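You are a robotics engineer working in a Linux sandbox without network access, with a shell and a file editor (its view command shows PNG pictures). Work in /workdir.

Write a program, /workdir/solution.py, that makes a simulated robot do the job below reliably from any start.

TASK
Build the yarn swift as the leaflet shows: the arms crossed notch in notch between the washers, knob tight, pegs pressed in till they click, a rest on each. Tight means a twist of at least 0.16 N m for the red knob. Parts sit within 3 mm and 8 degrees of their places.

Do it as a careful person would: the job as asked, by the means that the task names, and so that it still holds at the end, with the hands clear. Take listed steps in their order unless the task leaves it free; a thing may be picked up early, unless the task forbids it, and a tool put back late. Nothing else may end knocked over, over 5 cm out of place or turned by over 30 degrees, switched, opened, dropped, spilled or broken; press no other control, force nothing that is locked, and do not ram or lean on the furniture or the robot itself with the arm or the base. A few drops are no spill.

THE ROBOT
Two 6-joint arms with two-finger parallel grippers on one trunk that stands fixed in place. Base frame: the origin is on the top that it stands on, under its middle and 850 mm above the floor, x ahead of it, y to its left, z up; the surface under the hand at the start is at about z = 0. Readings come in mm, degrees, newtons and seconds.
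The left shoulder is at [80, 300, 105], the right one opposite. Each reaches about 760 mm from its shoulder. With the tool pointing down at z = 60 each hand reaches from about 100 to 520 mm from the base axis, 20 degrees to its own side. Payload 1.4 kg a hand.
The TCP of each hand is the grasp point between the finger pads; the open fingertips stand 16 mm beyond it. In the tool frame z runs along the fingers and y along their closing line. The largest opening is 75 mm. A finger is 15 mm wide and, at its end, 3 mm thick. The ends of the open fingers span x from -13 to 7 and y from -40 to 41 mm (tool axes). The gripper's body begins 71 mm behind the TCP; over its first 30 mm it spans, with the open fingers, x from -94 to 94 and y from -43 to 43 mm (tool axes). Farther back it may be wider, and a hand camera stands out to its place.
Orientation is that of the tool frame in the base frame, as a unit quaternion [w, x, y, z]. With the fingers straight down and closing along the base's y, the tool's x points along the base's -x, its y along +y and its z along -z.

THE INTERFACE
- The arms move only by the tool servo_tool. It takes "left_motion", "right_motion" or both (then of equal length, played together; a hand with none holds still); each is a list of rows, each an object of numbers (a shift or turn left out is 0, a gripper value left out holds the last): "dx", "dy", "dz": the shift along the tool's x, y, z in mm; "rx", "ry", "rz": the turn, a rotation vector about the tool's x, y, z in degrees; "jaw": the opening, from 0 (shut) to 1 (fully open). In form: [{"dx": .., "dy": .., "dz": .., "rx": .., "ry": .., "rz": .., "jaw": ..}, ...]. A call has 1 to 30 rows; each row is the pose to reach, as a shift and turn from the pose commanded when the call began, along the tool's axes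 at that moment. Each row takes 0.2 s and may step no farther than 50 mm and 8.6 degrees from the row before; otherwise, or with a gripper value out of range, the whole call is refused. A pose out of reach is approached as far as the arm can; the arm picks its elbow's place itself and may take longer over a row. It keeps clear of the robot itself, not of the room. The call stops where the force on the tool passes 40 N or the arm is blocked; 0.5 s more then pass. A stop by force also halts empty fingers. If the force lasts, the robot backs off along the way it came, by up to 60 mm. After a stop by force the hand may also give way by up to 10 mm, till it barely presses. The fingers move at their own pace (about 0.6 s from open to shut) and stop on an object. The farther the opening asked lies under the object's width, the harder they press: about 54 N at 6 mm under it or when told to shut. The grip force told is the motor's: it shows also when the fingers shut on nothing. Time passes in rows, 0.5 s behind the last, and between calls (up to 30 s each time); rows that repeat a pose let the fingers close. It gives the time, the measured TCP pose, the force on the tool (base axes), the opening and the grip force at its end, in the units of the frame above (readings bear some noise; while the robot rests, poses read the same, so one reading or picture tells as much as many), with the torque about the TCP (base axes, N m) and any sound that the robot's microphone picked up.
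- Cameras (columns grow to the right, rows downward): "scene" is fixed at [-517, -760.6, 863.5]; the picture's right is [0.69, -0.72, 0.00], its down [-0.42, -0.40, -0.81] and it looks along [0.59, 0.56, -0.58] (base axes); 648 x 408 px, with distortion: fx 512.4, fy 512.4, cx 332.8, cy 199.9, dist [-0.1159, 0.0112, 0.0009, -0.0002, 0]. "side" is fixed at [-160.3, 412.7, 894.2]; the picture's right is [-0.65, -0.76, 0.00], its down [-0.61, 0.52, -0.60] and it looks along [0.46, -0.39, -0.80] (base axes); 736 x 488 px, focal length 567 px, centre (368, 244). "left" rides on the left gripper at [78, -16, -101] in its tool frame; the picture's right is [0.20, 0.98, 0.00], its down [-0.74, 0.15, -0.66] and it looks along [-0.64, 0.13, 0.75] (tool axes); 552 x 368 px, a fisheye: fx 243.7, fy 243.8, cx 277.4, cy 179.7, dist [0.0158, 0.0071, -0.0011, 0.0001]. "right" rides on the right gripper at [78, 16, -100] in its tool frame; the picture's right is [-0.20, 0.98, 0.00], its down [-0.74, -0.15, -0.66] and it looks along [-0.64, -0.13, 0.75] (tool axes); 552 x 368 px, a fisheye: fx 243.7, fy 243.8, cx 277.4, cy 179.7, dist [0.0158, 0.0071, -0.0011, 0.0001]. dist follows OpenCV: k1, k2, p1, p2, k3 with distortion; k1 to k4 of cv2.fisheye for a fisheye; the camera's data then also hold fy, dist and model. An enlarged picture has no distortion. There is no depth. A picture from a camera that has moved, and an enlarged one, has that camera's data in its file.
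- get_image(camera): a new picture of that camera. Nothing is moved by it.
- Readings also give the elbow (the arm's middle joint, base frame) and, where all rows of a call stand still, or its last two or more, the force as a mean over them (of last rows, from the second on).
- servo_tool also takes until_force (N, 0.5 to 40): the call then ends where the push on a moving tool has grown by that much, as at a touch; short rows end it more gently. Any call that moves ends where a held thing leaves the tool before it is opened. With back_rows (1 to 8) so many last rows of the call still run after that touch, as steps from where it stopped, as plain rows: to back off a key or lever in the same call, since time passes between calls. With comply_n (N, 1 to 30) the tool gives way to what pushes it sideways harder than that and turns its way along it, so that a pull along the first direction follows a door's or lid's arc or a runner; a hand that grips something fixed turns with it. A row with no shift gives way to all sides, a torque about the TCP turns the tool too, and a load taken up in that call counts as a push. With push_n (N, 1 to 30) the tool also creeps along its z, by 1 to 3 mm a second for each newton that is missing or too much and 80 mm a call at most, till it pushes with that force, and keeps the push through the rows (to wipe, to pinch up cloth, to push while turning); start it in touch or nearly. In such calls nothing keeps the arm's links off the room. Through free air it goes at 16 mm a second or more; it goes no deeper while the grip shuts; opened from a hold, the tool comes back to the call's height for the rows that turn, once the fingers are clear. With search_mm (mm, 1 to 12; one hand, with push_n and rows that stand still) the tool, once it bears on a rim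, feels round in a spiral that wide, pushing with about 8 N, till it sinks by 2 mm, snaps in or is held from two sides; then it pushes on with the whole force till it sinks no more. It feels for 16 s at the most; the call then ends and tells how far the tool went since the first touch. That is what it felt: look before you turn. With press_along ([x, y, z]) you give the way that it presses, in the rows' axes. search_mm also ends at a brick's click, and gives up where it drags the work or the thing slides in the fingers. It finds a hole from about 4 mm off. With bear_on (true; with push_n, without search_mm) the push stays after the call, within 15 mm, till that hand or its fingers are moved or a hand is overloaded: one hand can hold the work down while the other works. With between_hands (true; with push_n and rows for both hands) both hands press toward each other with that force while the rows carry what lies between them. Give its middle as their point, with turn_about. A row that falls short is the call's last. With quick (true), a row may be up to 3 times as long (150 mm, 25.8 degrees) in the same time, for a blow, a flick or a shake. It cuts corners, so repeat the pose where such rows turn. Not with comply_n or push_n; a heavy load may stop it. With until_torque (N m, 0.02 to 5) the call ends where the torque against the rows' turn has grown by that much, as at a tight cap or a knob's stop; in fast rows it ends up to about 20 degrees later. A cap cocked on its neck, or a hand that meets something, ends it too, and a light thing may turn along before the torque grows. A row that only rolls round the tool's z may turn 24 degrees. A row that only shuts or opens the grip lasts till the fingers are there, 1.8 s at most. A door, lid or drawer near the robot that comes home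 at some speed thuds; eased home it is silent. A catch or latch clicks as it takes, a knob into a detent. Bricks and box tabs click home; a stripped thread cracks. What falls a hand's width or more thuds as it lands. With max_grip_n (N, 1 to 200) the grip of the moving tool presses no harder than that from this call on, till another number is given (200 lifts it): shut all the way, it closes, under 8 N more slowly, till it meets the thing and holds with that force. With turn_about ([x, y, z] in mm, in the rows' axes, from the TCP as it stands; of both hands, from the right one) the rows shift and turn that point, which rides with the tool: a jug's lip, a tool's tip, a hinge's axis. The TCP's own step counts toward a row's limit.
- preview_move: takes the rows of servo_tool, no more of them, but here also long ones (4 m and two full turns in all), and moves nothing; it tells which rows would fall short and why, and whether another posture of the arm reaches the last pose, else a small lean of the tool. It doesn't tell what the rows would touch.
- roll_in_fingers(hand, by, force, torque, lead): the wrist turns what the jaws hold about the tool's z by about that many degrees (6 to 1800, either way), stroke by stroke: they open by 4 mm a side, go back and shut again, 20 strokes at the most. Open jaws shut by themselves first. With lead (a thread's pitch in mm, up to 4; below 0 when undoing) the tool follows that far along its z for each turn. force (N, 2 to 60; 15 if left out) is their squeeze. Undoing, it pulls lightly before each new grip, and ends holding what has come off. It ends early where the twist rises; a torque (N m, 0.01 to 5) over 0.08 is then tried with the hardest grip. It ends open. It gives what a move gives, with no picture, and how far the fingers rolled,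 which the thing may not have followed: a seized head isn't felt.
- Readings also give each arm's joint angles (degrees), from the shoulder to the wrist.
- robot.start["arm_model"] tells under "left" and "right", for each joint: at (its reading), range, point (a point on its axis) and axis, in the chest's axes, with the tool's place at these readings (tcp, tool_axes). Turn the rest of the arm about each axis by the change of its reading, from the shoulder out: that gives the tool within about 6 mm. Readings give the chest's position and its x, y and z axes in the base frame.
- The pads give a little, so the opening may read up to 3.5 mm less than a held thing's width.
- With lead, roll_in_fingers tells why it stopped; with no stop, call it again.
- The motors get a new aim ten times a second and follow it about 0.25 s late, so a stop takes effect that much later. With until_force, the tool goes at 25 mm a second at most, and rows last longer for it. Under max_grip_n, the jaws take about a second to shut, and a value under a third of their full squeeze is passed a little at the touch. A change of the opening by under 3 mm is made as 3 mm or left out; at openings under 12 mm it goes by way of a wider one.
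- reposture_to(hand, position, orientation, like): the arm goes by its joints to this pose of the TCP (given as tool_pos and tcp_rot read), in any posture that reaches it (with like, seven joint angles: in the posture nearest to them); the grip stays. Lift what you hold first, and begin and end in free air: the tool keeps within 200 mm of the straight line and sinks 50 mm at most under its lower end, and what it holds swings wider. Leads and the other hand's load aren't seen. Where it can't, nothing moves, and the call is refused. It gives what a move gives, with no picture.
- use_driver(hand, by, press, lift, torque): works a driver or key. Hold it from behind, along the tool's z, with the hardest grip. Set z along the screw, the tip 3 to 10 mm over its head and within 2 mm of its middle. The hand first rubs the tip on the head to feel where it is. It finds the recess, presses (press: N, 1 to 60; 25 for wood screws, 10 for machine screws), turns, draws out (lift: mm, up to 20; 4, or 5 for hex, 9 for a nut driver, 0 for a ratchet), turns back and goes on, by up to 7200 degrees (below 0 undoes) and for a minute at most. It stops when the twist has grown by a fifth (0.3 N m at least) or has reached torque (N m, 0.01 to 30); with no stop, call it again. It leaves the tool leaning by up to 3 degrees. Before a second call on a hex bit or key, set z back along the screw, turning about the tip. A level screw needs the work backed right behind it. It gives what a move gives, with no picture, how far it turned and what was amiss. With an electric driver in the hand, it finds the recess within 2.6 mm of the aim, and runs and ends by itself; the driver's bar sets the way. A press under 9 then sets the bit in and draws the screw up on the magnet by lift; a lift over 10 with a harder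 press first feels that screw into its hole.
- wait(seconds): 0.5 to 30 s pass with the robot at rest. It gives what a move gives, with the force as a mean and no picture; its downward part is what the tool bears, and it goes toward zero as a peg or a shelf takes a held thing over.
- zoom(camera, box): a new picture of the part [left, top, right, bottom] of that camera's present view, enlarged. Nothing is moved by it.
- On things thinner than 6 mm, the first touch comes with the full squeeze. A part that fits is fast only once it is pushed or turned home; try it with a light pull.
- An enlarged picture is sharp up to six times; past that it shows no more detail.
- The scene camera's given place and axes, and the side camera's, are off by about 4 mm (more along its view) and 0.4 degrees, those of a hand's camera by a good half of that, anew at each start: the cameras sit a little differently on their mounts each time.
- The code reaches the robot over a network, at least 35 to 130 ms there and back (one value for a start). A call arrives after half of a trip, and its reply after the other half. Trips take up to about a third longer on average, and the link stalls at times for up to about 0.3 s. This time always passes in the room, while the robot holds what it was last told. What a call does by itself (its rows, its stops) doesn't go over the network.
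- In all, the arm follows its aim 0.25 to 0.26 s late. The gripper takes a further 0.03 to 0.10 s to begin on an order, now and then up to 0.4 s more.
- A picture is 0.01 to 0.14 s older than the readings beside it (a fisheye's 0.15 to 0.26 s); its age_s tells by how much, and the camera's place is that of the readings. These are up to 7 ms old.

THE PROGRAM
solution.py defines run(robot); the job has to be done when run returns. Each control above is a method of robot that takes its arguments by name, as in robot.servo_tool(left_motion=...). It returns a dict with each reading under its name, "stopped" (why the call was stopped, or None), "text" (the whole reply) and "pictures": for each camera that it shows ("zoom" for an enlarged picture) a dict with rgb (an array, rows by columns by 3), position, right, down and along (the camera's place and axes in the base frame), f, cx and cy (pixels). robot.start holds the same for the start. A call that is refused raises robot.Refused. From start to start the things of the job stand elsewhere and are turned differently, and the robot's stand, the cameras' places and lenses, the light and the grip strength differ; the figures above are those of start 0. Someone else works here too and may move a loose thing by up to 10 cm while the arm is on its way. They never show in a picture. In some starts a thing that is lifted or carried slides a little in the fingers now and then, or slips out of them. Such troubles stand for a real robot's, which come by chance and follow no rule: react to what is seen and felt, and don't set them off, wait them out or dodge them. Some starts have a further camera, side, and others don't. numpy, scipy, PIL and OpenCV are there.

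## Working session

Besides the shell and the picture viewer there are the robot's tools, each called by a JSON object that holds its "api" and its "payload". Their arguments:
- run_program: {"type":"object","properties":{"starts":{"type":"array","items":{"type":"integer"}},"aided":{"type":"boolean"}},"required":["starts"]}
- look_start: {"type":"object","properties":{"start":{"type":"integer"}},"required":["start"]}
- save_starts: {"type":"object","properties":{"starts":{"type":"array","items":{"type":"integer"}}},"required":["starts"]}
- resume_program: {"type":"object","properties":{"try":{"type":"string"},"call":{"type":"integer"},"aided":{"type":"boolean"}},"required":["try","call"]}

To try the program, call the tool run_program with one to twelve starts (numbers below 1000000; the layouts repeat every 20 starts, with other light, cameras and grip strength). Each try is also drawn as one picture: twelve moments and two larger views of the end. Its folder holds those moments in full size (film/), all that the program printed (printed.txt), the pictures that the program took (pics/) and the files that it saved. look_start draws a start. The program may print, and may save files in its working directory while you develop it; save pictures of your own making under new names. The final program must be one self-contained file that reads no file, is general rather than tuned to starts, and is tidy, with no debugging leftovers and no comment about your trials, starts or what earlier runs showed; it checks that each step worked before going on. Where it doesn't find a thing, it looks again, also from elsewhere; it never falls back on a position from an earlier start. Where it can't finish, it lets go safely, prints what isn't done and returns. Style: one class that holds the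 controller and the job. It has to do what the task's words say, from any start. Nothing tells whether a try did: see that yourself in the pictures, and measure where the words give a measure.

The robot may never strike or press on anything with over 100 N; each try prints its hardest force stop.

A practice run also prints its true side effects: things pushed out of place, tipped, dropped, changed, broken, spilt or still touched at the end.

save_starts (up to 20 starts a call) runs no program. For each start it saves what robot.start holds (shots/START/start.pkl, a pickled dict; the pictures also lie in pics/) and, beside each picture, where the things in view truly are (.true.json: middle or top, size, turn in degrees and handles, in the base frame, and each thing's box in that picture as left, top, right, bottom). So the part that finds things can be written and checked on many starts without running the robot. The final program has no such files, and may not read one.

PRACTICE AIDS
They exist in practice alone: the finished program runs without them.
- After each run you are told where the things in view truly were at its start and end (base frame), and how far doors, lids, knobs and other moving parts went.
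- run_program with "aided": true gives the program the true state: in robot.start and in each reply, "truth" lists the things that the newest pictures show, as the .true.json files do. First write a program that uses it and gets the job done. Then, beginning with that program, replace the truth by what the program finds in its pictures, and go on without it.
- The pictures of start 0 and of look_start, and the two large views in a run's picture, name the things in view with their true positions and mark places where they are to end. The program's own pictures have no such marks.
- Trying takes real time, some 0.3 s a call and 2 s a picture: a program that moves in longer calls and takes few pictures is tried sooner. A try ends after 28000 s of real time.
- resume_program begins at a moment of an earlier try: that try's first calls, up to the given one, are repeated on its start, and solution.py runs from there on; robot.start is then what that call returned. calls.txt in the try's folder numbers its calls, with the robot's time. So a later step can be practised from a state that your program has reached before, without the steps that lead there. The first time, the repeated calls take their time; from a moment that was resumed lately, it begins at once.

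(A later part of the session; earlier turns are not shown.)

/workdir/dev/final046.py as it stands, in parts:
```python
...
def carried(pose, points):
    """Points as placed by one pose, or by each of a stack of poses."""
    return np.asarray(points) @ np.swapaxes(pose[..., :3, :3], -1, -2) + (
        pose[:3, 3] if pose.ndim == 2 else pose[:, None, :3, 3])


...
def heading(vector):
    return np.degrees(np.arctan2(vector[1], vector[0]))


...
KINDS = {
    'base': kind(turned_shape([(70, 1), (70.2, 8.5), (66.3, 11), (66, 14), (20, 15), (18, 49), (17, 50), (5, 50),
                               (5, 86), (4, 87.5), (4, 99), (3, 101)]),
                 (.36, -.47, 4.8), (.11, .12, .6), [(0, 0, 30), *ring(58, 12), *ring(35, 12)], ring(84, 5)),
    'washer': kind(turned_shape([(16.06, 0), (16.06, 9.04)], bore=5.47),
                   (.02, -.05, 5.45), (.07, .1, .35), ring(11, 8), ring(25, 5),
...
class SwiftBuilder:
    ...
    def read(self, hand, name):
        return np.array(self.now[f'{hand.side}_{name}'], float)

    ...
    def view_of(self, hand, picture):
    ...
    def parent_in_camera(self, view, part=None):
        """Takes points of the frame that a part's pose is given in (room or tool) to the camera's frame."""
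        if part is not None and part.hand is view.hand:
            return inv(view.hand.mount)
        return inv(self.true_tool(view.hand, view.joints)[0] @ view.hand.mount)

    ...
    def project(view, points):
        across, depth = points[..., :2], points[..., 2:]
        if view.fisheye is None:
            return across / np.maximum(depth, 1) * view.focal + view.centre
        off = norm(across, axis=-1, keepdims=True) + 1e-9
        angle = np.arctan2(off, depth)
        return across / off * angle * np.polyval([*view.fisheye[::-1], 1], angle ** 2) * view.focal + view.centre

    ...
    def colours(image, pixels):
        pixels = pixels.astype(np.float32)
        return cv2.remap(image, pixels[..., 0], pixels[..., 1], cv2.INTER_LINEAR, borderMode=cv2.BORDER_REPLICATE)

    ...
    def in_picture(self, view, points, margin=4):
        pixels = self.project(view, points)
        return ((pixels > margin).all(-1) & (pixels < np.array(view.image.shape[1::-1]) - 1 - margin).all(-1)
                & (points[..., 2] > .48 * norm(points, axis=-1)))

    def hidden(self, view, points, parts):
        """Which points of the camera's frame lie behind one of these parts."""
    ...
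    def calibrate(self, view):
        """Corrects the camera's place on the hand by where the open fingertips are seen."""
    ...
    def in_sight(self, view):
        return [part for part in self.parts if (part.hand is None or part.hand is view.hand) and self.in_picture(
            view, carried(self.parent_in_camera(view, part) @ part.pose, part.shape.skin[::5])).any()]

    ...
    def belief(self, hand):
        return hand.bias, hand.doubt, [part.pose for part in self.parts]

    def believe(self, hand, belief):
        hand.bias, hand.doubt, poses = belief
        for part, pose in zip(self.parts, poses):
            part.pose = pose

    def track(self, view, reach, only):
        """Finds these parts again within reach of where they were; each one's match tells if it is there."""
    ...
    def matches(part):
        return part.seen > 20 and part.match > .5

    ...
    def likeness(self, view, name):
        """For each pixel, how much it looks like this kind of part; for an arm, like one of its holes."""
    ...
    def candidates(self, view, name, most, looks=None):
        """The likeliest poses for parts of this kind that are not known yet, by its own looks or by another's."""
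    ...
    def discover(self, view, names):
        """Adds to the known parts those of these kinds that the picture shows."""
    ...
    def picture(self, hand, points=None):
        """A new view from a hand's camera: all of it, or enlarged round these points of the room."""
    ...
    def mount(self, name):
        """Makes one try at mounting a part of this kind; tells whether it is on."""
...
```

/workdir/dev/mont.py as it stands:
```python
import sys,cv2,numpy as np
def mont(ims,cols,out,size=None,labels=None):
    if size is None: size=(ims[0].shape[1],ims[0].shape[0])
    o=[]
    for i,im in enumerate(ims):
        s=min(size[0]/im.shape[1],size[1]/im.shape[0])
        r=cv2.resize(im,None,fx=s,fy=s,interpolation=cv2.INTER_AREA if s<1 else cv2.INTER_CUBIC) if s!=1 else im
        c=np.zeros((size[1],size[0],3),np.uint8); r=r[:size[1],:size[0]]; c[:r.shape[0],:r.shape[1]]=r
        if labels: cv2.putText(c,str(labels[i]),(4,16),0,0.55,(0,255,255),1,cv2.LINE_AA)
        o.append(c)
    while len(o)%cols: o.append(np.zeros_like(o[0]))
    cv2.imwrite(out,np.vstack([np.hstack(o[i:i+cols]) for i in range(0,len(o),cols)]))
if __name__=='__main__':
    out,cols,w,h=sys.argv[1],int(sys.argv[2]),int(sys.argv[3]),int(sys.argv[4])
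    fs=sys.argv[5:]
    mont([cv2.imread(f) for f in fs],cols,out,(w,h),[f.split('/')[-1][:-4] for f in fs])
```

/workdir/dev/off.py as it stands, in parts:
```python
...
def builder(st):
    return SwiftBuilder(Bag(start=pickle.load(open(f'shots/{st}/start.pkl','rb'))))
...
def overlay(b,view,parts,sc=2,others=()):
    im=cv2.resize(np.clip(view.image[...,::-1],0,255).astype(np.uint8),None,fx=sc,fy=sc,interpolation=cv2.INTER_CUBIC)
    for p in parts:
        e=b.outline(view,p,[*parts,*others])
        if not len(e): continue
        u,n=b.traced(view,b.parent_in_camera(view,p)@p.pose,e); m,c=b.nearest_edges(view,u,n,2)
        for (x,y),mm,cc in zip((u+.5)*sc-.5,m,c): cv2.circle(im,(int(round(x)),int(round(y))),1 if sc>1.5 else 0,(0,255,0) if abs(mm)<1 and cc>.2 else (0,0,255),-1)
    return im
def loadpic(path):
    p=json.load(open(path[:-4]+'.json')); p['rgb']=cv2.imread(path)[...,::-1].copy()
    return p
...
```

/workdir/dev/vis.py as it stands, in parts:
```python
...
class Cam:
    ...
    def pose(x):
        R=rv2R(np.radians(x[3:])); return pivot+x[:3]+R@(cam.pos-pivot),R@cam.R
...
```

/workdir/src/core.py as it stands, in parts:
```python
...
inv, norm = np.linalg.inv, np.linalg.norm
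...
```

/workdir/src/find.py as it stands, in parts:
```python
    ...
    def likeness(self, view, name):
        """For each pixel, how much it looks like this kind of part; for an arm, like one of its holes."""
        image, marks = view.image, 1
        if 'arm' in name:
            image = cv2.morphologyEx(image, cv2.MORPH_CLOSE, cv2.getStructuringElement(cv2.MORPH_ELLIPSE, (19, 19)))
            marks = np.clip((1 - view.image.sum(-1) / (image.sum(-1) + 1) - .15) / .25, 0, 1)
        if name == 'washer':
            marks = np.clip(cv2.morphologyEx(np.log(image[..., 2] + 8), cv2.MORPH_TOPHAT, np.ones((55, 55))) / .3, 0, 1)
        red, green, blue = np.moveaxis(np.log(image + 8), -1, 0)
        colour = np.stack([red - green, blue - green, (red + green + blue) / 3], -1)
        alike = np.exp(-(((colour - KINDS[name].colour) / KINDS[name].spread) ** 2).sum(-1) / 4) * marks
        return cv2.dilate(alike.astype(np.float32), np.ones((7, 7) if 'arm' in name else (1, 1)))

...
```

View /tmp/v/m.png

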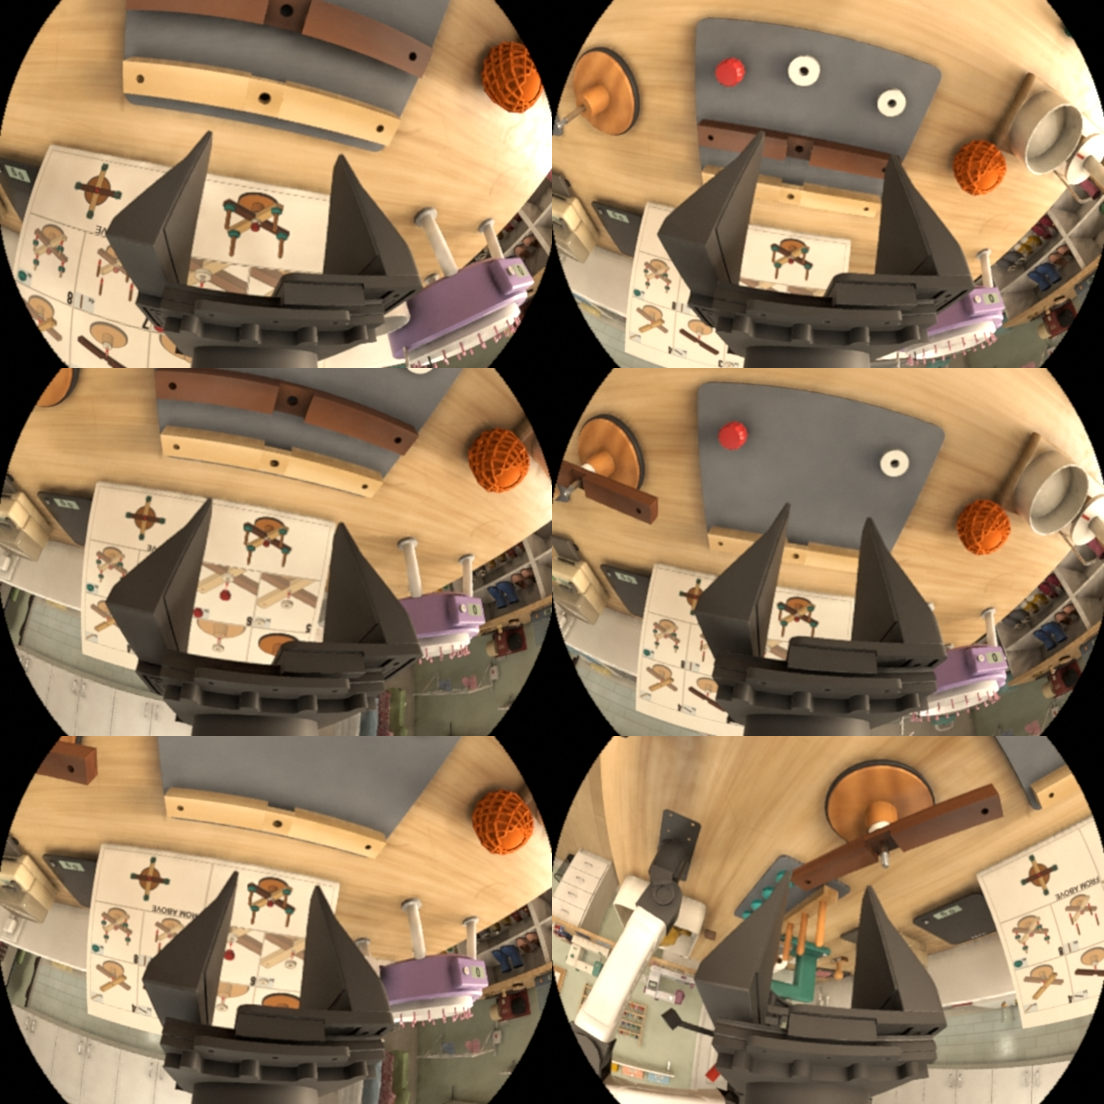

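```bash
cd /workdir && sed -n 1,125p src/see.py; sed -n 140,174p src/core.py
```

```text
class SwiftBuilder:
    JOINTS = [0, 1, 3, 4, 5, 6]
    COUNT = {'washer': 2, 'peg': 4, 'rest': 4}
    BOARD, RACK = 8, 17
    SIGHT = 400

    def __init__(self, robot):
        self.robot = robot
        self.now, self.heard = robot.start, ''
        self.left, self.right = self.new_hand('left'), self.new_hand('right')
        self.parts, self.numbers, self.homes, self.tight = [], count(), {}, False

    def new_hand(self, side):
        model, chest = self.now['arm_model'][side], np.array(self.now['chest position'])
        zero, limits, points, axes = (np.array(model[key], float)[self.JOINTS]
                                      for key in ('at', 'range', 'point', 'axis'))
        tool = frame(model['tcp'] + chest, Rotation.from_matrix(np.array(model['tool_axes']).T).as_rotvec(degrees=True))
        hand = Bag(side=side, zero=zero, limits=limits, points=points + chest, axes=axes / norm(axes, axis=1)[:, None],
                   tool=tool, bias=np.zeros(9), trim=np.zeros(6), seen_at=zero, looks=0, held=None, shunned=[])
        causes = block_diag(np.diag([.5, .7, .8, 2.5, 2, 2.5]), 2 * np.eye(3))
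        causes[6:, :6] = -self.forward(hand, zero)[1][:3] @ causes[:6, :6]
        hand.doubt = causes @ causes.T
        hand.foot = hand.points[0] * [1, 1, 0]
        self.take_stock(hand)
        hand.mount = hand.told_mount = inv(hand.aim) @ self.camera_pose(self.now['pictures'][side])
        hand.first_view = self.view_of(hand, self.now['pictures'][side])
        return hand

    # Kinematics

    def read(self, hand, name):
        return np.array(self.now[f'{hand.side}_{name}'], float)

    def read_pose(self, hand):
        turn = Rotation.from_quat(np.roll(self.read(hand, 'tcp_rot'), -1)).as_rotvec(degrees=True)
        return frame(self.read(hand, 'tool_pos'), turn)

    @staticmethod
    def forward(hand, joints):
        """The tool's pose at these joint angles, and its shift and turn per degree of each joint."""
        link, points, axes = np.eye(4), [], []
        for point, axis, angle in zip(hand.points, hand.axes, joints - hand.zero):
            points.append(carried(link, point))
            axes.append(link[:3, :3] @ axis)
            link = link @ frame(point, axis * angle) @ frame(-point)
        tool = link @ hand.tool
        return tool, np.hstack([np.radians(np.cross(axes, tool[:3, 3] - points)), axes]).T

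    def true_tool(self, hand, joints):
        """Like forward, but with the bias: six joint offsets and a shift of the whole arm."""
        tool, rates = self.forward(hand, joints + hand.bias[:6])
        return frame(hand.bias[6:]) @ tool, np.hstack([rates, np.eye(6, 3)])

    def solve(self, hand, pose, joints=None):
        """The joint angles that come nearest to a pose."""
        joints = hand.zero if joints is None else joints
        weight = np.array([1, 1, 1, 3.5, 3.5, 3.5]) ** 2
        for _ in range(40):
            tool, rates = self.forward(hand, joints)
            miss = np.r_[pose[:3, 3] - tool[:3, 3], turn_of(pose @ inv(tool))]
            if np.abs(miss).max() < .002:
                break
            step = np.linalg.solve(rates.T * weight @ rates + .01 * np.eye(6), rates.T * weight @ miss)
            joints = joints + step * min(1, 25 / np.abs(step).max())
        return joints

    # Pictures

    @staticmethod
    def camera_pose(picture):
        axes = np.array([picture['right'], picture['down'], picture['along']], float).T
        return frame(picture['position'], Rotation.from_matrix(axes).as_rotvec(degrees=True))

    def view_of(self, hand, picture):
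        camera, hand.looks = self.camera_pose(picture), hand.looks + 1
        off = inv(self.forward(hand, self.joints(hand))[0] @ hand.told_mount) @ camera
        hand.told_mount = hand.told_mount @ frame(off[:3, 3] / hand.looks, turn_of(off) / hand.looks)
        joints = self.solve(hand, camera @ inv(hand.told_mount))
        drift = .1 + .003 * min(norm(joints - hand.seen_at), 80)
        hand.doubt, hand.seen_at = hand.doubt + drift ** 2 * np.eye(9), joints
        return Bag(hand=hand, joints=joints, image=cv2.GaussianBlur(picture['rgb'].astype(np.float32), (0, 0), .7),
                   focal=np.array([picture['f'], picture.get('fy', picture['f'])]),
                   centre=np.array([picture['cx'], picture['cy']]),
                   fisheye=picture['dist'] if picture.get('model') == 'fisheye' else None,
                   fingers=Bag(shape=gripper_shape(float(self.read(hand, 'width'))), pose=np.eye(4), hand=hand,
                               parent=None, seat=None))

    def parent_in_camera(self, view, part=None):
        """Takes points of the frame that a part's pose is given in (room or tool) to the camera's frame."""
        if part is not None and part.hand is view.hand:
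            return inv(view.hand.mount)
        return inv(self.true_tool(view.hand, view.joints)[0] @ view.hand.mount)

    @staticmethod
    def project(view, points):
        across, depth = points[..., :2], points[..., 2:]
        if view.fisheye is None:
            return across / np.maximum(depth, 1) * view.focal + view.centre
        off = norm(across, axis=-1, keepdims=True) + 1e-9
        angle = np.arctan2(off, depth)
        return across / off * angle * np.polyval([*view.fisheye[::-1], 1], angle ** 2) * view.focal + view.centre

    @staticmethod
    def colours(image, pixels):
        pixels = pixels.astype(np.float32)
        return cv2.remap(image, pixels[..., 0], pixels[..., 1], cv2.INTER_LINEAR, borderMode=cv2.BORDER_REPLICATE)

    def contrast(self, image, pixels, step):
        """The relative change of colour from one side of these pixels to the other."""
        a, b = self.colours(image, pixels + step), self.colours(image, pixels - step)
        return norm(a - b, axis=-1) / (100 + (a + b).mean(axis=(-1, -2), keepdims=True)[..., 0] / 2)

    def in_picture(self, view, points, margin=4):
        pixels = self.project(view, points)
        return ((pixels > margin).all(-1) & (pixels < np.array(view.image.shape[1::-1]) - 1 - margin).all(-1)
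                & (points[..., 2] > .48 * norm(points, axis=-1)))

    def hidden(self, view, points, parts):
        """Which points of the camera's frame lie behind one of these parts."""
        covered = np.zeros(len(points), bool)
        for part in parts:
            back = inv(self.parent_in_camera(view, part) @ part.pose)
            eye, rays = back[:3, 3], points @ back[:3, :3].T + 1e-9
            walls = (np.array([part.shape.low + .2, part.shape.high - .2])[:, None] - eye) / rays
            enter, leave = walls.min(0).max(1).clip(0), walls.max(0).min(1).clip(None, 1)

    Its colour is (log red/green, log blue/green, log brightness), seen at the body points and not at
    those around. The guides are its points that must line up when it is put on. For handling: the jaws
    span its width at the point spot, depth beyond the TCP, coming from rise above at one of the leans.
    """
    return Bag(shape=shape, colour=np.array(colour), spread=np.array(spread), body=np.array(body, float),
               around=np.array(around, float).reshape(-1, 3), guides=guides, **handling)


ARM = dict(body=[(0, 0, 14), (-112, 0, 18), (112, 0, 18)], guides=[(-30, 0, 0), (30, 0, 0)],
           width=30, spot=(33, 0, 10), depth=10, rise=22, leans=(25, 32, 39), squeeze=200)
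KINDS = {
    'base': kind(turned_shape([(70, 1), (70.2, 8.5), (66.3, 11), (66, 14), (20, 15), (18, 49), (17, 50), (5, 50),
                               (5, 86), (4, 87.5), (4, 99), (3, 101)]),
                 (.36, -.47, 4.8), (.11, .12, .6), [(0, 0, 30), *ring(58, 12), *ring(35, 12)], ring(84, 5)),
    'washer': kind(turned_shape([(16.06, 0), (16.06, 9.04)], bore=5.47),
                   (.02, -.05, 5.45), (.07, .1, .35), ring(11, 8), ring(25, 5),
                   width=32, spot=(0, 0, 7.5), depth=10.5, rise=16, leans=(25, 32, 18, 39), squeeze=30),
    'dark arm': kind(arm_shape(notch_up=True), (.36, -.25, 4.4), (.13, .13, .6), **ARM),
    'pale arm': kind(arm_shape(notch_up=False), (.13, -.27, 5.3), (.1, .14, .4), **ARM),
    'dark bar': kind(None, (.36, -.25, 4.4), (.13, .13, .6),  # how the dark arm looks when its holes do not show
                     [(side * x, y, 12) for x, y in ((25, 0), (60, 5), (95, -5), (122, 5), (126, -5))
                      for side in (-1, 1)],
                     [*product((-100, 0, 100), (-30, 30), (12,)), *product((-141, -136, 136, 141), (0,), (12,))]),
    'knob': kind(turned_shape([(10.15, 0), (10.15, 7.1), (14.7, 7.9), (14.7, 19.9), (12, 23.15)], slack=.55),
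                 (1., -.05, 4.4), (.35, .13, .7), ring(8, 12), ring(26, 12),
                 width=29, spot=(0, 0, 13.5), depth=6, rise=26, leans=(25, 32, 18, 39), squeeze=30),
    'peg': kind(turned_shape([(3, 0), (4, 1.5), (4, 11), (7, 11), (7, 91), (5.85, 96), (3, 99)]),
                (.45, -.6, 4.4), (.13, .16, .7), [(0, 0, z) for z in (50, 16, 28, 40, 62, 74, 86, 94)],
                [(0, 0, -8), (0, 0, 114), *[(0, y, z) for y in (-14, 14) for z in (30, 55, 80)]],
                width=14, spot=(0, 0, 80), depth=4, rise=36, leans=(15, 22, 29), squeeze=200),
    'rest': kind(turned_shape([(19, 0), (19, 9), (11.5, 16)], bore=7.6),
                 (-.75, -.04, 4.6), (.35, .13, .7), ring(14, 9), ring(28, 6),
                 width=38, spot=(0, 0, 7.5), depth=10.5, rise=22, leans=(22, 29, 36), squeeze=30),
}
```

{"api": "save_starts", "payload": {"starts": [101]}}

```text
shots/101: start.pkl, pics/000_scene.true.json, pics/000_right.true.json, pics/000_left.true.json, pics/000_side.true.json
```

```bash
cd /workdir && ls runs/046_start101 shots | tr '\n' ' '; ls runs | sed 's/.*start//' | sort -nu | wc -l; sed -n 125,243p src/see.py
```

```text
runs/046_start101: calls.txt film film.png pics printed.txt solution.py  shots: 0 1 10 101 11 12 13 14 15 16 17 18 19 2 3 4 5 6 7 8 9 82
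            enter, leave = walls.min(0).max(1).clip(0), walls.max(0).min(1).clip(None, 1)
            hit = np.flatnonzero((enter < leave) & ~covered)
            depths = np.linspace(enter[hit], leave[hit], 40)
            covered[hit] = part.shape.inside(eye + depths[..., None] * rays[hit]).any(0)
        return covered

    def outline(self, view, part, others=()):
        """The edge samples of a part that should be in sight, in its own frame."""
        placed = self.parent_in_camera(view, part) @ part.pose
        eye, edges = inv(placed)[:3, 3], [part.shape.edges]
        for (r0, z0), (r1, z1) in zip(part.shape.profile, part.shape.profile[1:]):
            if z1 - z0 > 2:
                graze = (r0 + (r1 - r0) * (eye[2] - z0) / (z1 - z0)) / np.hypot(*eye[:2])
                for side in (-1, 1) if abs(graze) < 1 else ():
                    angle = np.arctan2(eye[1], eye[0]) + side * np.arccos(graze)
                    ends = [(r * np.cos(angle), r * np.sin(angle), z) for r, z in ((r0, z0), (r1, z1))]
                    edges.append(segment(*ends))
        edges = np.vstack(edges)
        edges = edges[self.in_picture(view, carried(placed, edges[:, :3]))]
        if part is view.fingers:
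            return edges
        blockers = [view.fingers, part] + [other for other in others if other is not part]
        return edges[~self.hidden(view, carried(placed, edges[:, :3]), blockers)]

    def traced(self, view, placed, edges):
        """Edge samples as pixels, with their normals in the picture."""
        pixels = self.project(view, carried(placed, edges[:, :3]))
        along = self.project(view, carried(placed, edges[:, :3] + .2 * edges[:, 3:])) - pixels
        return pixels, along[..., ::-1] * [1, -1] / (norm(along, axis=-1, keepdims=True) + 1e-9)

    def edge_scores(self, view, placements, edges, blur):
        """How well the edge samples lie on edges of the picture under each placement."""
        edges = edges[::len(edges) // 150 + 1]
        pixels, normals = self.traced(view, placements, edges)
        image = cv2.GaussianBlur(view.image, (0, 0), blur / 2)
        return np.tanh(self.contrast(image, pixels, normals * blur) / .2).mean(-1)

    def nearest_edges(self, view, pixels, normals, span):
        """How far along its normal each sample finds an edge, and how clear that edge is."""
        offsets = np.arange(-span - 1, span + 1.01, .5)
        change = self.contrast(view.image, pixels[:, None] + normals[:, None] * offsets[:, None], normals[:, None])
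        before, peak, after = change[:, :-2], change[:, 1:-1], change[:, 2:]
        clear = np.where((peak > before) & (peak >= after), np.tanh(np.maximum(peak - .02, 0) / .08), 0)
        best = np.arange(len(pixels)), (clear * np.exp(-(offsets[1:-1] / span) ** 2)).argmax(1)
        bend = np.minimum(before[best] - 2 * peak[best] + after[best], -1e-9)
        return offsets[1:-1][best[1]] + np.clip(.25 * (before[best] - after[best]) / bend, -.5, .5), clear[best]

    def lineage(self, part):
        return [part] + (self.lineage(part.parent) if part.parent else [])

    def family(self, part):
        """A part and all that is mounted on it, parents first."""
        return [part] + [kin for child in self.parts if child.parent is part for kin in self.family(child)]

    def fit(self, view, watched, others=(), spans=(3, 2, 1.5, 1, .7, .7)):
        """Fits the joints' bias and the parts' poses to the picture; each part's play bounds its move.

        Sets part.seen, the size of its outline, and part.match, the share of it that was found. A loose
        arm's long edges do not make up for those across it.
        """
        roots = {id(root): root for root in (self.lineage(part)[-1] for part in watched)}
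        parts = [part for root in roots.values() for part in self.family(root)]
        hand, bias = view.hand, view.hand.bias
        prior = block_diag(inv(hand.doubt), *[np.diag(np.array(part.play, float) ** -2) for part in parts])
        change, columns = np.zeros(len(prior)), {id(part): slice(6 * i + 9, 6 * i + 15) for i, part in enumerate(parts)}
        seats = [part.pose if part.seat is None else part.seat for part in parts]
        for part, seat in zip(parts, seats):
            seat = part.parent.pose @ seat if part.parent else seat
            change[columns[id(part)]] = *(part.pose - seat)[:3, 3], *turn_of(part.pose @ inv(seat))
        for number, span in enumerate(spans):
            if number % 3 == 0:
                outlines = [self.outline(view, part, {id(other): other for other in [*watched, *others]}.values())
                            for part in watched]
            tool, rates = self.true_tool(hand, view.joints)
            rows, misses, weights, scales = [np.zeros((0, len(prior)))], [[]], [[]], [[]]
            for part, edges in zip(watched, outlines):
                part.seen, part.match = len(edges), 0
                if not len(edges):
                    continue
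                parent, points = self.parent_in_camera(view, part), carried(part.pose, edges[:, :3])
                pixels, normals = self.traced(view, parent @ part.pose, edges)
                pull = np.stack([((self.project(view, carried(parent, points + .1 * axis)) - pixels) * normals).sum(1)
                                 for axis in np.eye(3)], 1) / .1
                per_mm = np.median(norm(pull, axis=1))
                miss, clear = self.nearest_edges(view, pixels, normals, max(1.5, span * per_mm))
                found, across = (clear > .2) & (np.abs(miss) < .7 + part.shape.slack * per_mm), np.abs(edges[:, 3]) < 1
                part.match = min(found.mean(), found[across].mean() if across.sum() > 40 and not part.parent else 1)
                row = np.zeros((len(edges), len(prior)))
                for kin in self.lineage(part):
                    row[:, columns[id(kin)]] = np.c_[pull, np.radians(np.cross(points - kin.pose[:3, 3], pull))]
                if part.hand is not hand:
                    row[:, :9] = -np.c_[pull, np.radians(np.cross(points - tool[:3, 3], pull))] @ rates
                rows.append(row)
                misses.append(miss)
                weights.append(clear / (.6 + (.1 + part.shape.slack) * per_mm) ** 2)
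                scales.append(np.full(len(edges), max(.4, max(span / 3, part.shape.slack) * per_mm)))
            rows, misses, weights, scales = (np.concatenate(x) for x in (rows, misses, weights, scales))
            step = np.zeros(len(prior))
            for _ in range(6):
                trust = weights / (1 + ((misses - rows @ step) / scales) ** 2)
                knowledge = prior + rows.T * trust @ rows
                step = np.linalg.solve(knowledge, rows.T * trust @ misses - prior @ change)
            change += step
            hand.bias = bias + change[:9]
            for part, seat, move in zip(parts, seats, change[9:].reshape(-1, 6)):
                part.pose = nudged(part.parent.pose @ seat if part.parent else seat, move[:3], move[3:])
        hand.doubt = inv(knowledge)[:9, :9]

    def calibrate(self, view):
        """Corrects the camera's place on the hand by where the open fingertips are seen."""
        hand, fingers = view.hand, view.fingers
        across = np.arange(-4.8, 4.9, .8)
        placements = np.array([frame(shift) @ inv(hand.mount) for shift in product(across, across, range(-10, 11, 2))])
        fingers.pose = hand.mount @ placements[self.edge_scores(view, placements, fingers.shape.edges, 2.5).argmax()]
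        fingers.play = (3, 3, 3, .01, .01, .01)
        self.fit(view, [fingers], spans=(1, 1, .6, .6))
        if fingers.match > .7:
            hand.mount = inv(fingers.pose) @ hand.mount
```

```bash
cd /workdir && nproc && cat > dev/cast.py <<'E'
# colours of the parts and of the fingers in the survey pictures of all tries: dev/cast.py k n
exec(open('/workdir/dev/off.py').read())
k,n=int(sys.argv[1]),int(sys.argv[2])
D={}
for d in sorted(glob.glob('runs/0[2-9]*_start*')):
    if os.path.exists(d+'/pics/000_left.png') and len(glob.glob(d+'/pics/*_right.png'))>1 and d[5:8] not in('044','045'): D.setdefault(int(d.split('start')[1]),d)
def logc(c):
    r,g,b=np.log(np.array(c)+8); return np.array([r-g,b-g,(r+g+b)/3])
for s in KINDS.values(): s.spread=s.spread*[1.6,1.6,1.2]
out={}
for st in sorted(D)[k::n]:
    d=D[st]; A=sorted(glob.glob(d+'/pics/*.png'),key=lambda p:int(os.path.basename(p).split('_')[0])); b=builder(0); o=out[st]={'dir':d}
    for h,names in((b.left,['dark arm','pale arm','washer','knob','base']),(b.right,['rest','peg','base'])):
        h.looks=1e9; P=[a for a in A if a.endswith(h.side+'.png')]
        for i in (0,1):
            if i==0 and h is b.right: continue
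            v=b.view_of(h,loadpic(P[i])); b.discover(v,names[:2] if i==0 else names)
            for p in b.in_sight(v):
                if p.name in names and b.matches(p):
                    pts=[(x,y,18) for x in range(-100,101,10) for y in(-8,8) if abs(x)>25] if 'arm' in p.name else KINDS[p.name].body
                    pts=carried(b.parent_in_camera(v)@p.pose,pts); ok=b.in_picture(v,pts)&~b.hidden(v,pts,[v.fingers])
                    if ok.sum()>2: o.setdefault((h.side,i,p.name),[]).append(logc(np.median(b.colours(v.image,b.project(v,pts[ok])[None])[0],0)))
        o[h.side+'_pics']=P[:3]
    print(st,[q[2] for q in o if type(q)is tuple],flush=True)
pickle.dump(out,open(f'/tmp/cast{k}.pkl','wb'))
E
N=$(nproc); for k in $(seq 0 $((N-1))); do OMP_NUM_THREADS=1 timeout 550 python3 dev/cast.py $k $N > /tmp/cast$k.txt 2>&1 & done; wait; cat /tmp/cast?.txt | wc -l; grep '^101' /tmp/cast?.txt; tail -n2 /tmp/cast0.txt
```

```text
2
82
/tmp/cast1.txt:101 ['dark arm', 'washer', 'knob', 'peg']
116 ['dark arm', 'pale arm', 'washer', 'knob', 'peg']
118 ['pale arm', 'pale arm', 'dark arm', 'washer', 'knob', 'rest', 'peg']
```

```bash
cd /workdir; cat > /tmp/c1.py <<'E'
import pickle,numpy as np,cv2
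np.set_printoptions(precision=2,suppress=True,linewidth=170)
O={}
for k in (0,1): O.update(pickle.load(open(f'/tmp/cast{k}.pkl','rb')))
def logc(c):
    r,g,b=np.log(np.array(c,float)+8); return np.array([r-g,b-g,(r+g+b)/3])
keys=sorted({q for o in O.values() for q in o if type(q)is tuple})
for q in keys:
    X=np.array([np.median(o[q],0) for o in O.values() if q in o]); print(q,len(X),X.mean(0),X.std(0),X.min(0),X.max(0), np.median(O[101][q],0) if q in O[101] else None)
im=cv2.imread('runs/046_start101/pics/000_left.png')[...,::-1]
for nm,(x,y) in dict(pale=(200,85),pale2=(330,112),board=(200,45),table=(280,150),paper=(180,160),finger=(180,220),dark=(350,30)).items():
    c=np.median(im[y-3:y+4,x-3:x+4].reshape(-1,3),0); print(nm,c,logc(c))
E
python3 /tmp/c1.py
```

```text
('left', 0, 'dark arm') 18 [ 0.33 -0.2   4.48] [0.03 0.05 0.11] [ 0.29 -0.29  4.27] [ 0.39 -0.12  4.71] None
('left', 0, 'pale arm') 68 [ 0.13 -0.27  5.3 ] [0.04 0.03 0.11] [ 0.   -0.35  4.97] [ 0.19 -0.19  5.48] None
('left', 1, 'base') 20 [ 0.35 -0.47  4.8 ] [0.03 0.05 0.11] [ 0.29 -0.61  4.64] [ 0.42 -0.35  4.98] None
('left', 1, 'dark arm') 79 [ 0.35 -0.26  4.58] [0.03 0.05 0.12] [ 0.24 -0.38  4.21] [ 0.43 -0.1   4.84] [ 0.43 -0.38  4.54]
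('left', 1, 'knob') 82 [ 0.94 -0.05  4.6 ] [0.05 0.04 0.11] [ 0.85 -0.15  4.32] [1.09 0.06 4.76] [ 1.09 -0.15  4.63]
('left', 1, 'pale arm') 64 [ 0.13 -0.27  5.32] [0.04 0.03 0.09] [ 0.01 -0.34  5.01] [ 0.19 -0.19  5.47] None
('left', 1, 'washer') 82 [ 0.01 -0.05  5.47] [0.02 0.03 0.09] [-0.06 -0.15  5.15] [0.08 0.02 5.57] [ 0.01 -0.15  5.51]
('right', 1, 'base') 15 [ 0.31 -0.43  4.83] [0.05 0.04 0.14] [ 0.23 -0.51  4.62] [ 0.41 -0.36  5.09] None
('right', 1, 'peg') 82 [ 0.43 -0.59  4.46] [0.04 0.04 0.13] [ 0.31 -0.7   4.15] [ 0.51 -0.5   4.71] [ 0.47 -0.67  4.39]
('right', 1, 'rest') 42 [-0.76 -0.05  4.68] [0.04 0.03 0.13] [-0.87 -0.1   4.39] [-0.68  0.04  4.96] None
pale [255. 202. 133.] [ 0.23 -0.4   5.29]
pale2 [252. 200. 130.] [ 0.22 -0.41  5.28]
board [122. 114. 102.] [ 0.06 -0.1   4.79]
table [247. 198. 136.] [ 0.21 -0.36  5.28]
paper [186. 151. 108.] [ 0.2  -0.32  5.03]
finger [104.  90.  73.] [ 0.13 -0.19  4.57]
dark [130.  86.  61.] [ 0.38 -0.31  4.57]
```

```bash
cd /workdir && cat > /tmp/c2.py <<'E'
exec(open('/workdir/dev/off.py').read())
d='runs/046_start101/pics/'
ims=[]
for name in ('000_left','008_left','135_left'):
    b=builder(101); h=b.left; h.looks=1e9
    z=b.view_of(h,loadpic(d+'003_zoom.png')); m0=h.mount.copy(); b.calibrate(z); print('fingers',z.fingers.match,(h.mount-m0)[:3,3])
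    if name[0]=='1': b.now=dict(b.now,left_width=50.)
    v=b.view_of(h,loadpic(d+name+'.png'))
    C=b.candidates(v,'pale arm',3)
    for p in C:
        bel=b.belief(h); b.parts.append(p); at=p.pose[:3,3].copy(); b.track(v,7,[p]); print(name,at,round(heading(p.attitude[:,0])),'->',p.pose[:3,3],p.seen,round(p.match,2),h.bias)
        if p is C[0]: ims.append(np.hstack([overlay(b,v,[p],1),cv2.cvtColor((b.likeness(v,'pale arm')*255).astype(np.uint8),cv2.COLOR_GRAY2BGR)]))
        b.parts.remove(p); b.believe(h,bel)
    if not C: print(name,'none'); ims.append(np.hstack([overlay(b,v,[],1),cv2.cvtColor((b.likeness(v,'pale arm')*255).astype(np.uint8),cv2.COLOR_GRAY2BGR)]))
cv2.imwrite('/tmp/v/m.png',np.vstack(ims))
E
python3 /tmp/c2.py
```

```text
fingers 0.9479166666666666 [ 0.33  0.82 -2.32]
000_left [537. 321.   8.] 152 -> [537. 321.   8.] 426 0.25 [0. 0. 0. 0. 0. 0. 0. 0. 0.]
000_left [525. 261.   8.] 8 -> [525. 261.   8.] 443 0.16 [0. 0. 0. 0. 0. 0. 0. 0. 0.]
000_left [510. 111.   8.] 142 -> [510. 111.   8.] 462 0.19 [0. 0. 0. 0. 0. 0. 0. 0. 0.]
fingers 0.9479166666666666 [ 0.33  0.82 -2.32]
008_left [525. 204.   8.] 84 -> [525. 204.   8.] 396 0.27 [0. 0. 0. 0. 0. 0. 0. 0. 0.]
008_left [534. 420.   8.] 104 -> [534. 420.   8.] 377 0.33 [0. 0. 0. 0. 0. 0. 0. 0. 0.]
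008_left [525.  84.   8.] 90 -> [525.  84.   8.] 411 0.2 [0. 0. 0. 0. 0. 0. 0. 0. 0.]
fingers 0.9479166666666666 [ 0.33  0.82 -2.32]
135_left [522. -18.   8.] 94 -> [522. -18.   8.] 466 0.28 [0. 0. 0. 0. 0. 0. 0. 0. 0.]
135_left [525. 357.   8.] 158 -> [525. 357.   8.] 455 0.29 [0. 0. 0. 0. 0. 0. 0. 0. 0.]
135_left [537. 219.   8.] 68 -> [537. 219.   8.] 401 0.23 [0. 0. 0. 0. 0. 0. 0. 0. 0.]
```

View /tmp/v/m.png

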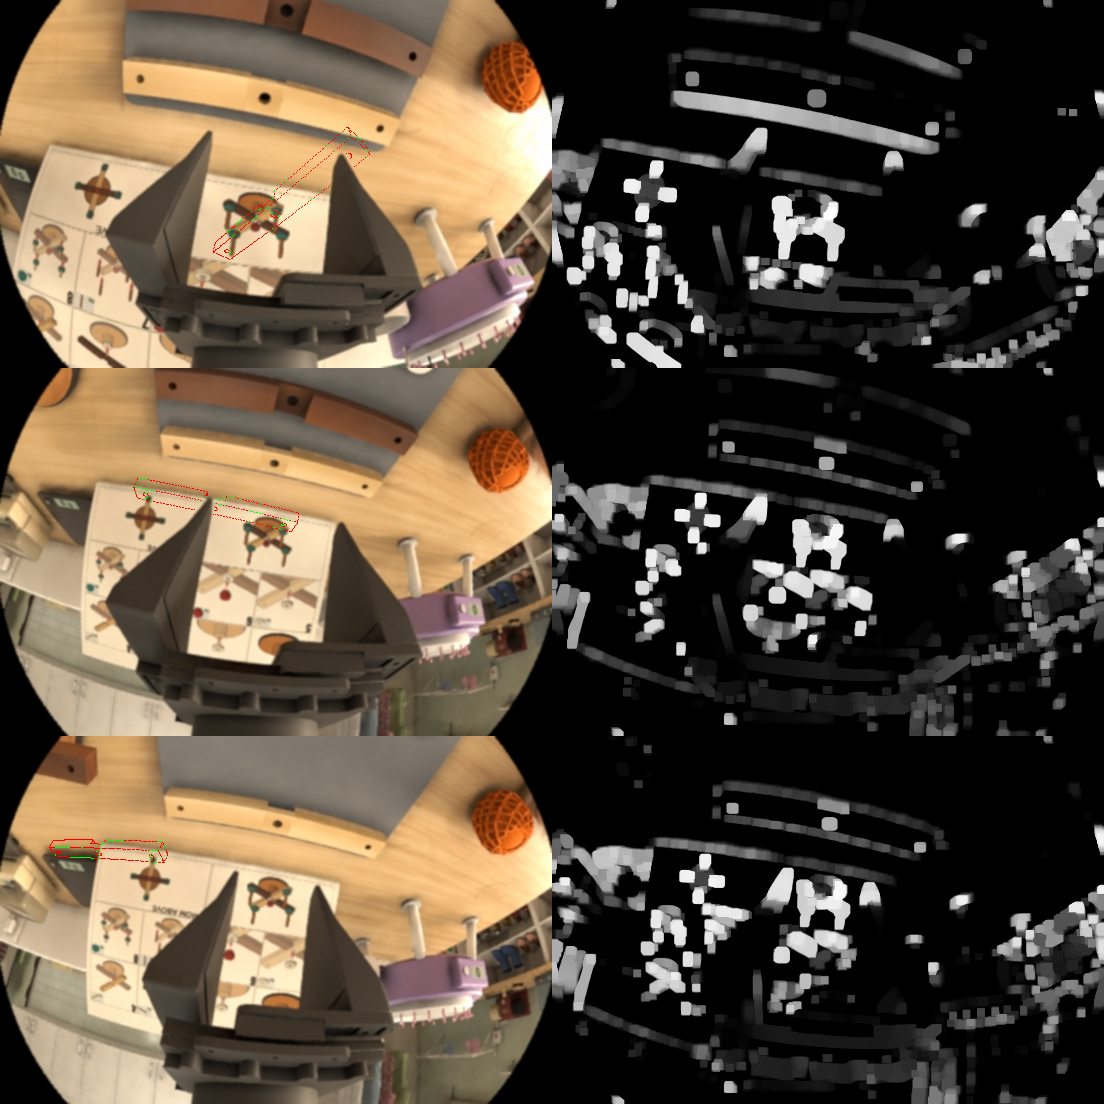

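```bash
cd /workdir; grep -n "def gripper_shape" -A22 src/core.py; cat > /tmp/c3.py <<'E'
import pickle,numpy as np,cv2,os
os.chdir('/workdir')
np.set_printoptions(precision=3,suppress=True,linewidth=170)
O={}
for k in (0,1): O.update(pickle.load(open(f'/tmp/cast{k}.pkl','rb')))
O[101][('left',0,'pale arm')]=[np.array([.225,-.405,5.29])]
def logc(c):
    r,g,b=np.log(np.array(c,float)+8); return np.array([r-g,b-g,(r+g+b)/3])
def ref(p,how):
    im=cv2.imread(p)[...,::-1].astype(float)
    if how=='bottom': px=im[290:360,200:350].reshape(-1,3)
    if how=='mid': px=im[20:270,100:450].reshape(-1,3)
    if how=='dark':
        px=im[130:360,100:450].reshape(-1,3); px=px[px.sum(1)<np.percentile(px.sum(1),45)]
    if how=='all': px=im.reshape(-1,3); px=px[px.sum(1)>30]
    return logc(px.mean(0)) if how=='all' else np.median(np.array(logc(px.T)).T,0)
for how in ('bottom','dark','mid','all'):
    R={s:{h:ref(o[h+'_pics'][0],how) for h in('left','right')} for s,o in O.items()}
    print(how,*[np.mean([r[h] for r in R.values()],0) for h in('left','right')],np.std([r['left'] for r in R.values()],0),R[101]['left'])
    for q in [('left',0,'pale arm'),('left',1,'dark arm'),('left',1,'knob'),('left',1,'washer'),('right',1,'peg'),('right',1,'rest')]:
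        S=[s for s in O if q in O[s]]; X=np.array([np.median(O[s][q],0) for s in S]); Y=np.array([R[s][q[0]] for s in S])
        print('   %-9s'%q[2],X.std(0),(X-Y).std(0),'slope',np.array([np.polyfit(Y[:,i],X[:,i],1)[0] for i in range(3)]))
E
python3 /tmp/c3.py
```

```text
116:def gripper_shape(opening):
117-    """The gripper in the tool frame: the outline of its fingertips, its skin and the space that it hides."""
118-    outline = [((6.7, 2.8, 13.5), (6.55, 6.4, -6)), ((6.6, 2.1, 15.1), (6.25, .9, 15)),
119-               ((4.9, -.1, 14.85), (-3.4, -.1, 14.8)), ((-5.8, -.1, 13.3), (-17.6, -.1, 0))]
120-    edges = [segment(*[(x, side * (opening / 2 + y), z) for x, y, z in ends], gap=1)
121-             for ends in outline for side in (-1, 1)]
122-
123-    def thickness(back):
124-        return 3.5 + .19 * back + .25 * np.maximum(back - 35, 0)
125-
126-    def inside(p):
127-        back, out = 16 - p[..., 2], np.abs(p[..., 1]) - opening / 2
128-        return (back > 85) | ((out > -.8) & (out < thickness(back)) & (p[..., 0] > -6.5 - .9 * back))
129-
130-    skin = [(x, side * (opening / 2 + out), 16 - back) for back in (0, 8, 18, 30, 45, 60) for side in (-1, 1)
131-            for out in (0, thickness(back)) for x in np.linspace(6.5, -4.5 - .9 * back, 2 + back // 12)]
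132-    skin += product(np.linspace(-94, 10, 7), np.linspace(-43, 43, 6), (-71, -105, -140))
133-    skin += product((40, 60, 80, 100), np.linspace(-43, 43, 6), (-80, -110))
134-    return Bag(edges=np.vstack(edges), skin=np.array(skin), profile=[], inside=inside, slack=.15,
135-               low=np.array([-80, -opening / 2 - 35, -110]), high=np.array([8, opening / 2 + 35, 16.5]))
136-
137-
138-def kind(shape, colour, spread, body, around=(), guides=((0, 0, 0),), **handling):
bottom [ 0.043 -0.054  4.171] [ 0.051 -0.068  4.072] [0.031 0.035 0.141] [ 0.106 -0.156  4.239]
   pale arm  [0.04  0.036 0.105] [0.041 0.028 0.098] slope [0.462 0.76  0.534]
   dark arm  [0.033 0.045 0.121] [0.02  0.027 0.129] slope [0.88  1.022 0.45 ]
   knob      [0.05  0.039 0.107] [0.046 0.015 0.114] slope [0.681 0.999 0.461]
   washer    [0.024 0.034 0.087] [0.023 0.025 0.097] slope [0.518 0.708 0.451]
   peg       [0.038 0.044 0.132] [0.01  0.012 0.08 ] slope [0.937 1.073 0.794]
   rest      [0.044 0.035 0.132] [0.034 0.011 0.087] slope [0.965 0.893 0.798]
dark [ 0.065 -0.073  4.17 ] [ 0.066 -0.092  4.1  ] [0.033 0.037 0.137] [ 0.126 -0.171  4.273]
   pale arm  [0.04  0.036 0.105] [0.045 0.032 0.092] slope [0.29  0.627 0.567]
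   dark arm  [0.033 0.045 0.121] [0.021 0.031 0.126] slope [0.806 0.908 0.472]
   knob      [0.05  0.039 0.107] [0.049 0.017 0.107] slope [0.544 0.939 0.5  ]
   washer    [0.024 0.034 0.087] [0.026 0.027 0.093] slope [0.453 0.646 0.467]
   peg       [0.038 0.044 0.132] [0.01  0.011 0.08 ] slope [0.907 1.031 0.812]
   rest      [0.044 0.035 0.132] [0.036 0.013 0.086] slope [0.865 0.857 0.818]
mid [ 0.112 -0.158  4.955] [ 0.135 -0.238  4.865] [0.031 0.038 0.117] [ 0.179 -0.257  4.978]
   pale arm  [0.04  0.036 0.105] [0.028 0.03  0.047] slope [1.076 0.679 0.824]
   dark arm  [0.033 0.045 0.121] [0.022 0.029 0.091] slope [0.821 0.925 0.728]
   knob      [0.05  0.039 0.107] [0.045 0.016 0.081] slope [0.764 0.927 0.675]
   washer    [0.024 0.034 0.087] [0.018 0.026 0.075] slope [0.621 0.665 0.569]
   peg       [0.038 0.044 0.132] [0.03  0.025 0.103] slope [0.699 0.912 0.728]
   rest      [0.044 0.035 0.132] [0.051 0.022 0.092] slope [0.256 0.753 0.77 ]
all [ 0.125 -0.162  4.918] [ 0.095 -0.188  4.852] [0.029 0.034 0.11 ] [ 0.181 -0.257  4.964]
   pale arm  [0.04  0.036 0.105] [0.034 0.026 0.047] slope [0.846 0.849 0.87 ]
   dark arm  [0.033 0.045 0.121] [0.02  0.029 0.089] slope [0.928 1.04  0.773]
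   knob      [0.05  0.039 0.107] [0.048 0.014 0.076] slope [0.647 1.062 0.733]
   washer    [0.024 0.034 0.087] [0.017 0.02  0.064] slope [0.675 0.82  0.641]
   peg       [0.038 0.044 0.132] [0.018 0.016 0.093] slope [0.978 1.085 0.861]
   rest      [0.044 0.035 0.132] [0.042 0.011 0.089] slope [0.612 0.936 0.877]
```

```bash
cd /workdir && python3 - <<'E'
def sub(p,old,new):
    s=open(p).read(); assert s.count(old)==1,(p,old); open(p,'w').write(s.replace(old,new))
sub('src/core.py','''ARM = dict(body=[(0, 0, 14), (-112, 0, 18), (112, 0, 18)], guides=[(-30, 0, 0), (30, 0, 0)],
           width=30,''','''ARM = dict(body=[(0, 0, 14), (-112, 0, 18), (112, 0, 18)], guides=[(-30, 0, 0), (30, 0, 0)],
           around=[(side * x, 0, 18) for x in (28, 42, 80, 94) for side in (-1, 1)],
           width=30,''')
sub('src/see.py','''        hand.first_view = self.view_of(hand, self.now['pictures'][side])
        return hand
''','''        hand.first_view = self.view_of(hand, self.now['pictures'][side])
        hand.cast = self.colour_cast(hand.first_view.image)
        return hand
''')
sub('src/see.py','''    def view_of(self, hand, picture):
''','''    def colour_cast(self, image):
        """How a hand's camera tints things, judged by the gripper's grey body at the foot of its picture."""
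        rows, columns = image.shape[:2]
        body = image[int(.8 * rows):int(.98 * rows), int(.37 * columns):int(.63 * columns)]
        return np.r_[np.median(tones(body), axis=(0, 1))[:2] - self.GRIPPER_TINT, 0]

    def view_of(self, hand, picture):
''')
sub('src/see.py','''    SIGHT = 400
''','''    SIGHT = 400
    GRIPPER_TINT = (.047, -.06)
''')
sub('src/find.py','''        red, green, blue = np.moveaxis(np.log(image + 8), -1, 0)
        colour = np.stack([red - green, blue - green, (red + green + blue) / 3], -1)
''','''        colour = tones(image) - view.hand.cast
''')
sub('src/core.py','''def kind(shape,''','''def tones(image):
    """Each pixel's colour as (log red/green, log blue/green, log brightness)."""
    red, green, blue = np.moveaxis(np.log(image + 8), -1, 0)
    return np.stack([red - green, blue - green, (red + green + blue) / 3], -1)


def kind(shape,''')
E
sed -n 136,156p src/core.py
cat > dev/rank.py <<'E'
# rank of the true candidate for the arms in the first left pictures: dev/rank.py k n
exec(open('/workdir/dev/off.py').read())
k,n=int(sys.argv[1]),int(sys.argv[2]); O={}
for i in (0,1): O.update(pickle.load(open(f'/tmp/cast{i}.pkl','rb')))
AR=KINDS['pale arm'].around.copy(); b=builder(0); h=b.left; h.looks=1e9; R={}
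for st in sorted(O)[k::n]:
    P=O[st]['left_pics']; V=[b.view_of(h,loadpic(p)) for p in P[:2]]; cast=b.colour_cast(V[0].image)
    for mode,(c,a) in dict(old=(0,0),wb=(1,0),both=(1,1)).items():
        h.cast=cast*c
        for name,x,views in (('pale arm',395,(0,1)),('dark arm',318,(1,))):
            KINDS[name].around=AR if a else AR[:0]
            for i in views:
                C=b.candidates(V[i],name,6)
                r=[j for j,p in enumerate(C) if norm(p.pose[:2,3]-(x,288))<32 and abs(heading(p.pose[:,0])-90)<14]
                R.setdefault((name,i,mode),{})[st]=r[0] if r else 9
pickle.dump(R,open(f'/tmp/rank{k}.pkl','wb'))
E
cat > /tmp/r.py <<'E'
import pickle,numpy as np
R={}
for k in(0,1):
    for q,v in pickle.load(open(f'/tmp/rank{k}.pkl','rb')).items(): R.setdefault(q,{}).update(v)
for q in sorted(R): v=R[q]; print(q,np.bincount(list(v.values()),minlength=10),{s:r for s,r in v.items() if r>2} if sum(r>2 for r in v.values())<12 else '')
E
time (for k in 0 1; do OMP_NUM_THREADS=1 timeout 560 python3 dev/rank.py $k 2 & done; wait); python3 /tmp/r.py
```

```text
def tones(image):
    """Each pixel's colour as (log red/green, log blue/green, log brightness)."""
    red, green, blue = np.moveaxis(np.log(image + 8), -1, 0)
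    return np.stack([red - green, blue - green, (red + green + blue) / 3], -1)


def kind(shape, colour, spread, body, around=(), guides=((0, 0, 0),), **handling):
    """A kind of part.

    Its colour is (log red/green, log blue/green, log brightness), seen at the body points and not at
    those around. The guides are its points that must line up when it is put on. For handling: the jaws
    span its width at the point spot, depth beyond the TCP, coming from rise above at one of the leans.
    """
    return Bag(shape=shape, colour=np.array(colour), spread=np.array(spread), body=np.array(body, float),
               around=np.array(around, float).reshape(-1, 3), guides=guides, **handling)


ARM = dict(body=[(0, 0, 14), (-112, 0, 18), (112, 0, 18)], guides=[(-30, 0, 0), (30, 0, 0)],
           around=[(side * x, 0, 18) for x in (28, 42, 80, 94) for side in (-1, 1)],
('dark arm', 1, 'both') [81  0  1  0  0  0  0  0  0  0] {}
('dark arm', 1, 'old') [81  0  0  0  0  1  0  0  0  0] {86: 5}
('dark arm', 1, 'wb') [82  0  0  0  0  0  0  0  0  0] {}
('pale arm', 0, 'both') [81  1  0  0  0  0  0  0  0  0] {}
('pale arm', 0, 'old') [76  3  0  0  1  0  0  0  0  2] {20: 9, 56: 4, 101: 9}
('pale arm', 0, 'wb') [79  3  0  0  0  0  0  0  0  0] {}
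('pale arm', 1, 'both') [54  6  6  1  2  1  0  0  0 12] 
('pale arm', 1, 'old') [26  2  0  6  2  0  0  0  0 46] 
('pale arm', 1, 'wb') [25  3  1  3  1  2  0  0  0 47] 
real	5m40.074s
user	11m6.735s
sys	0m2.184s
```

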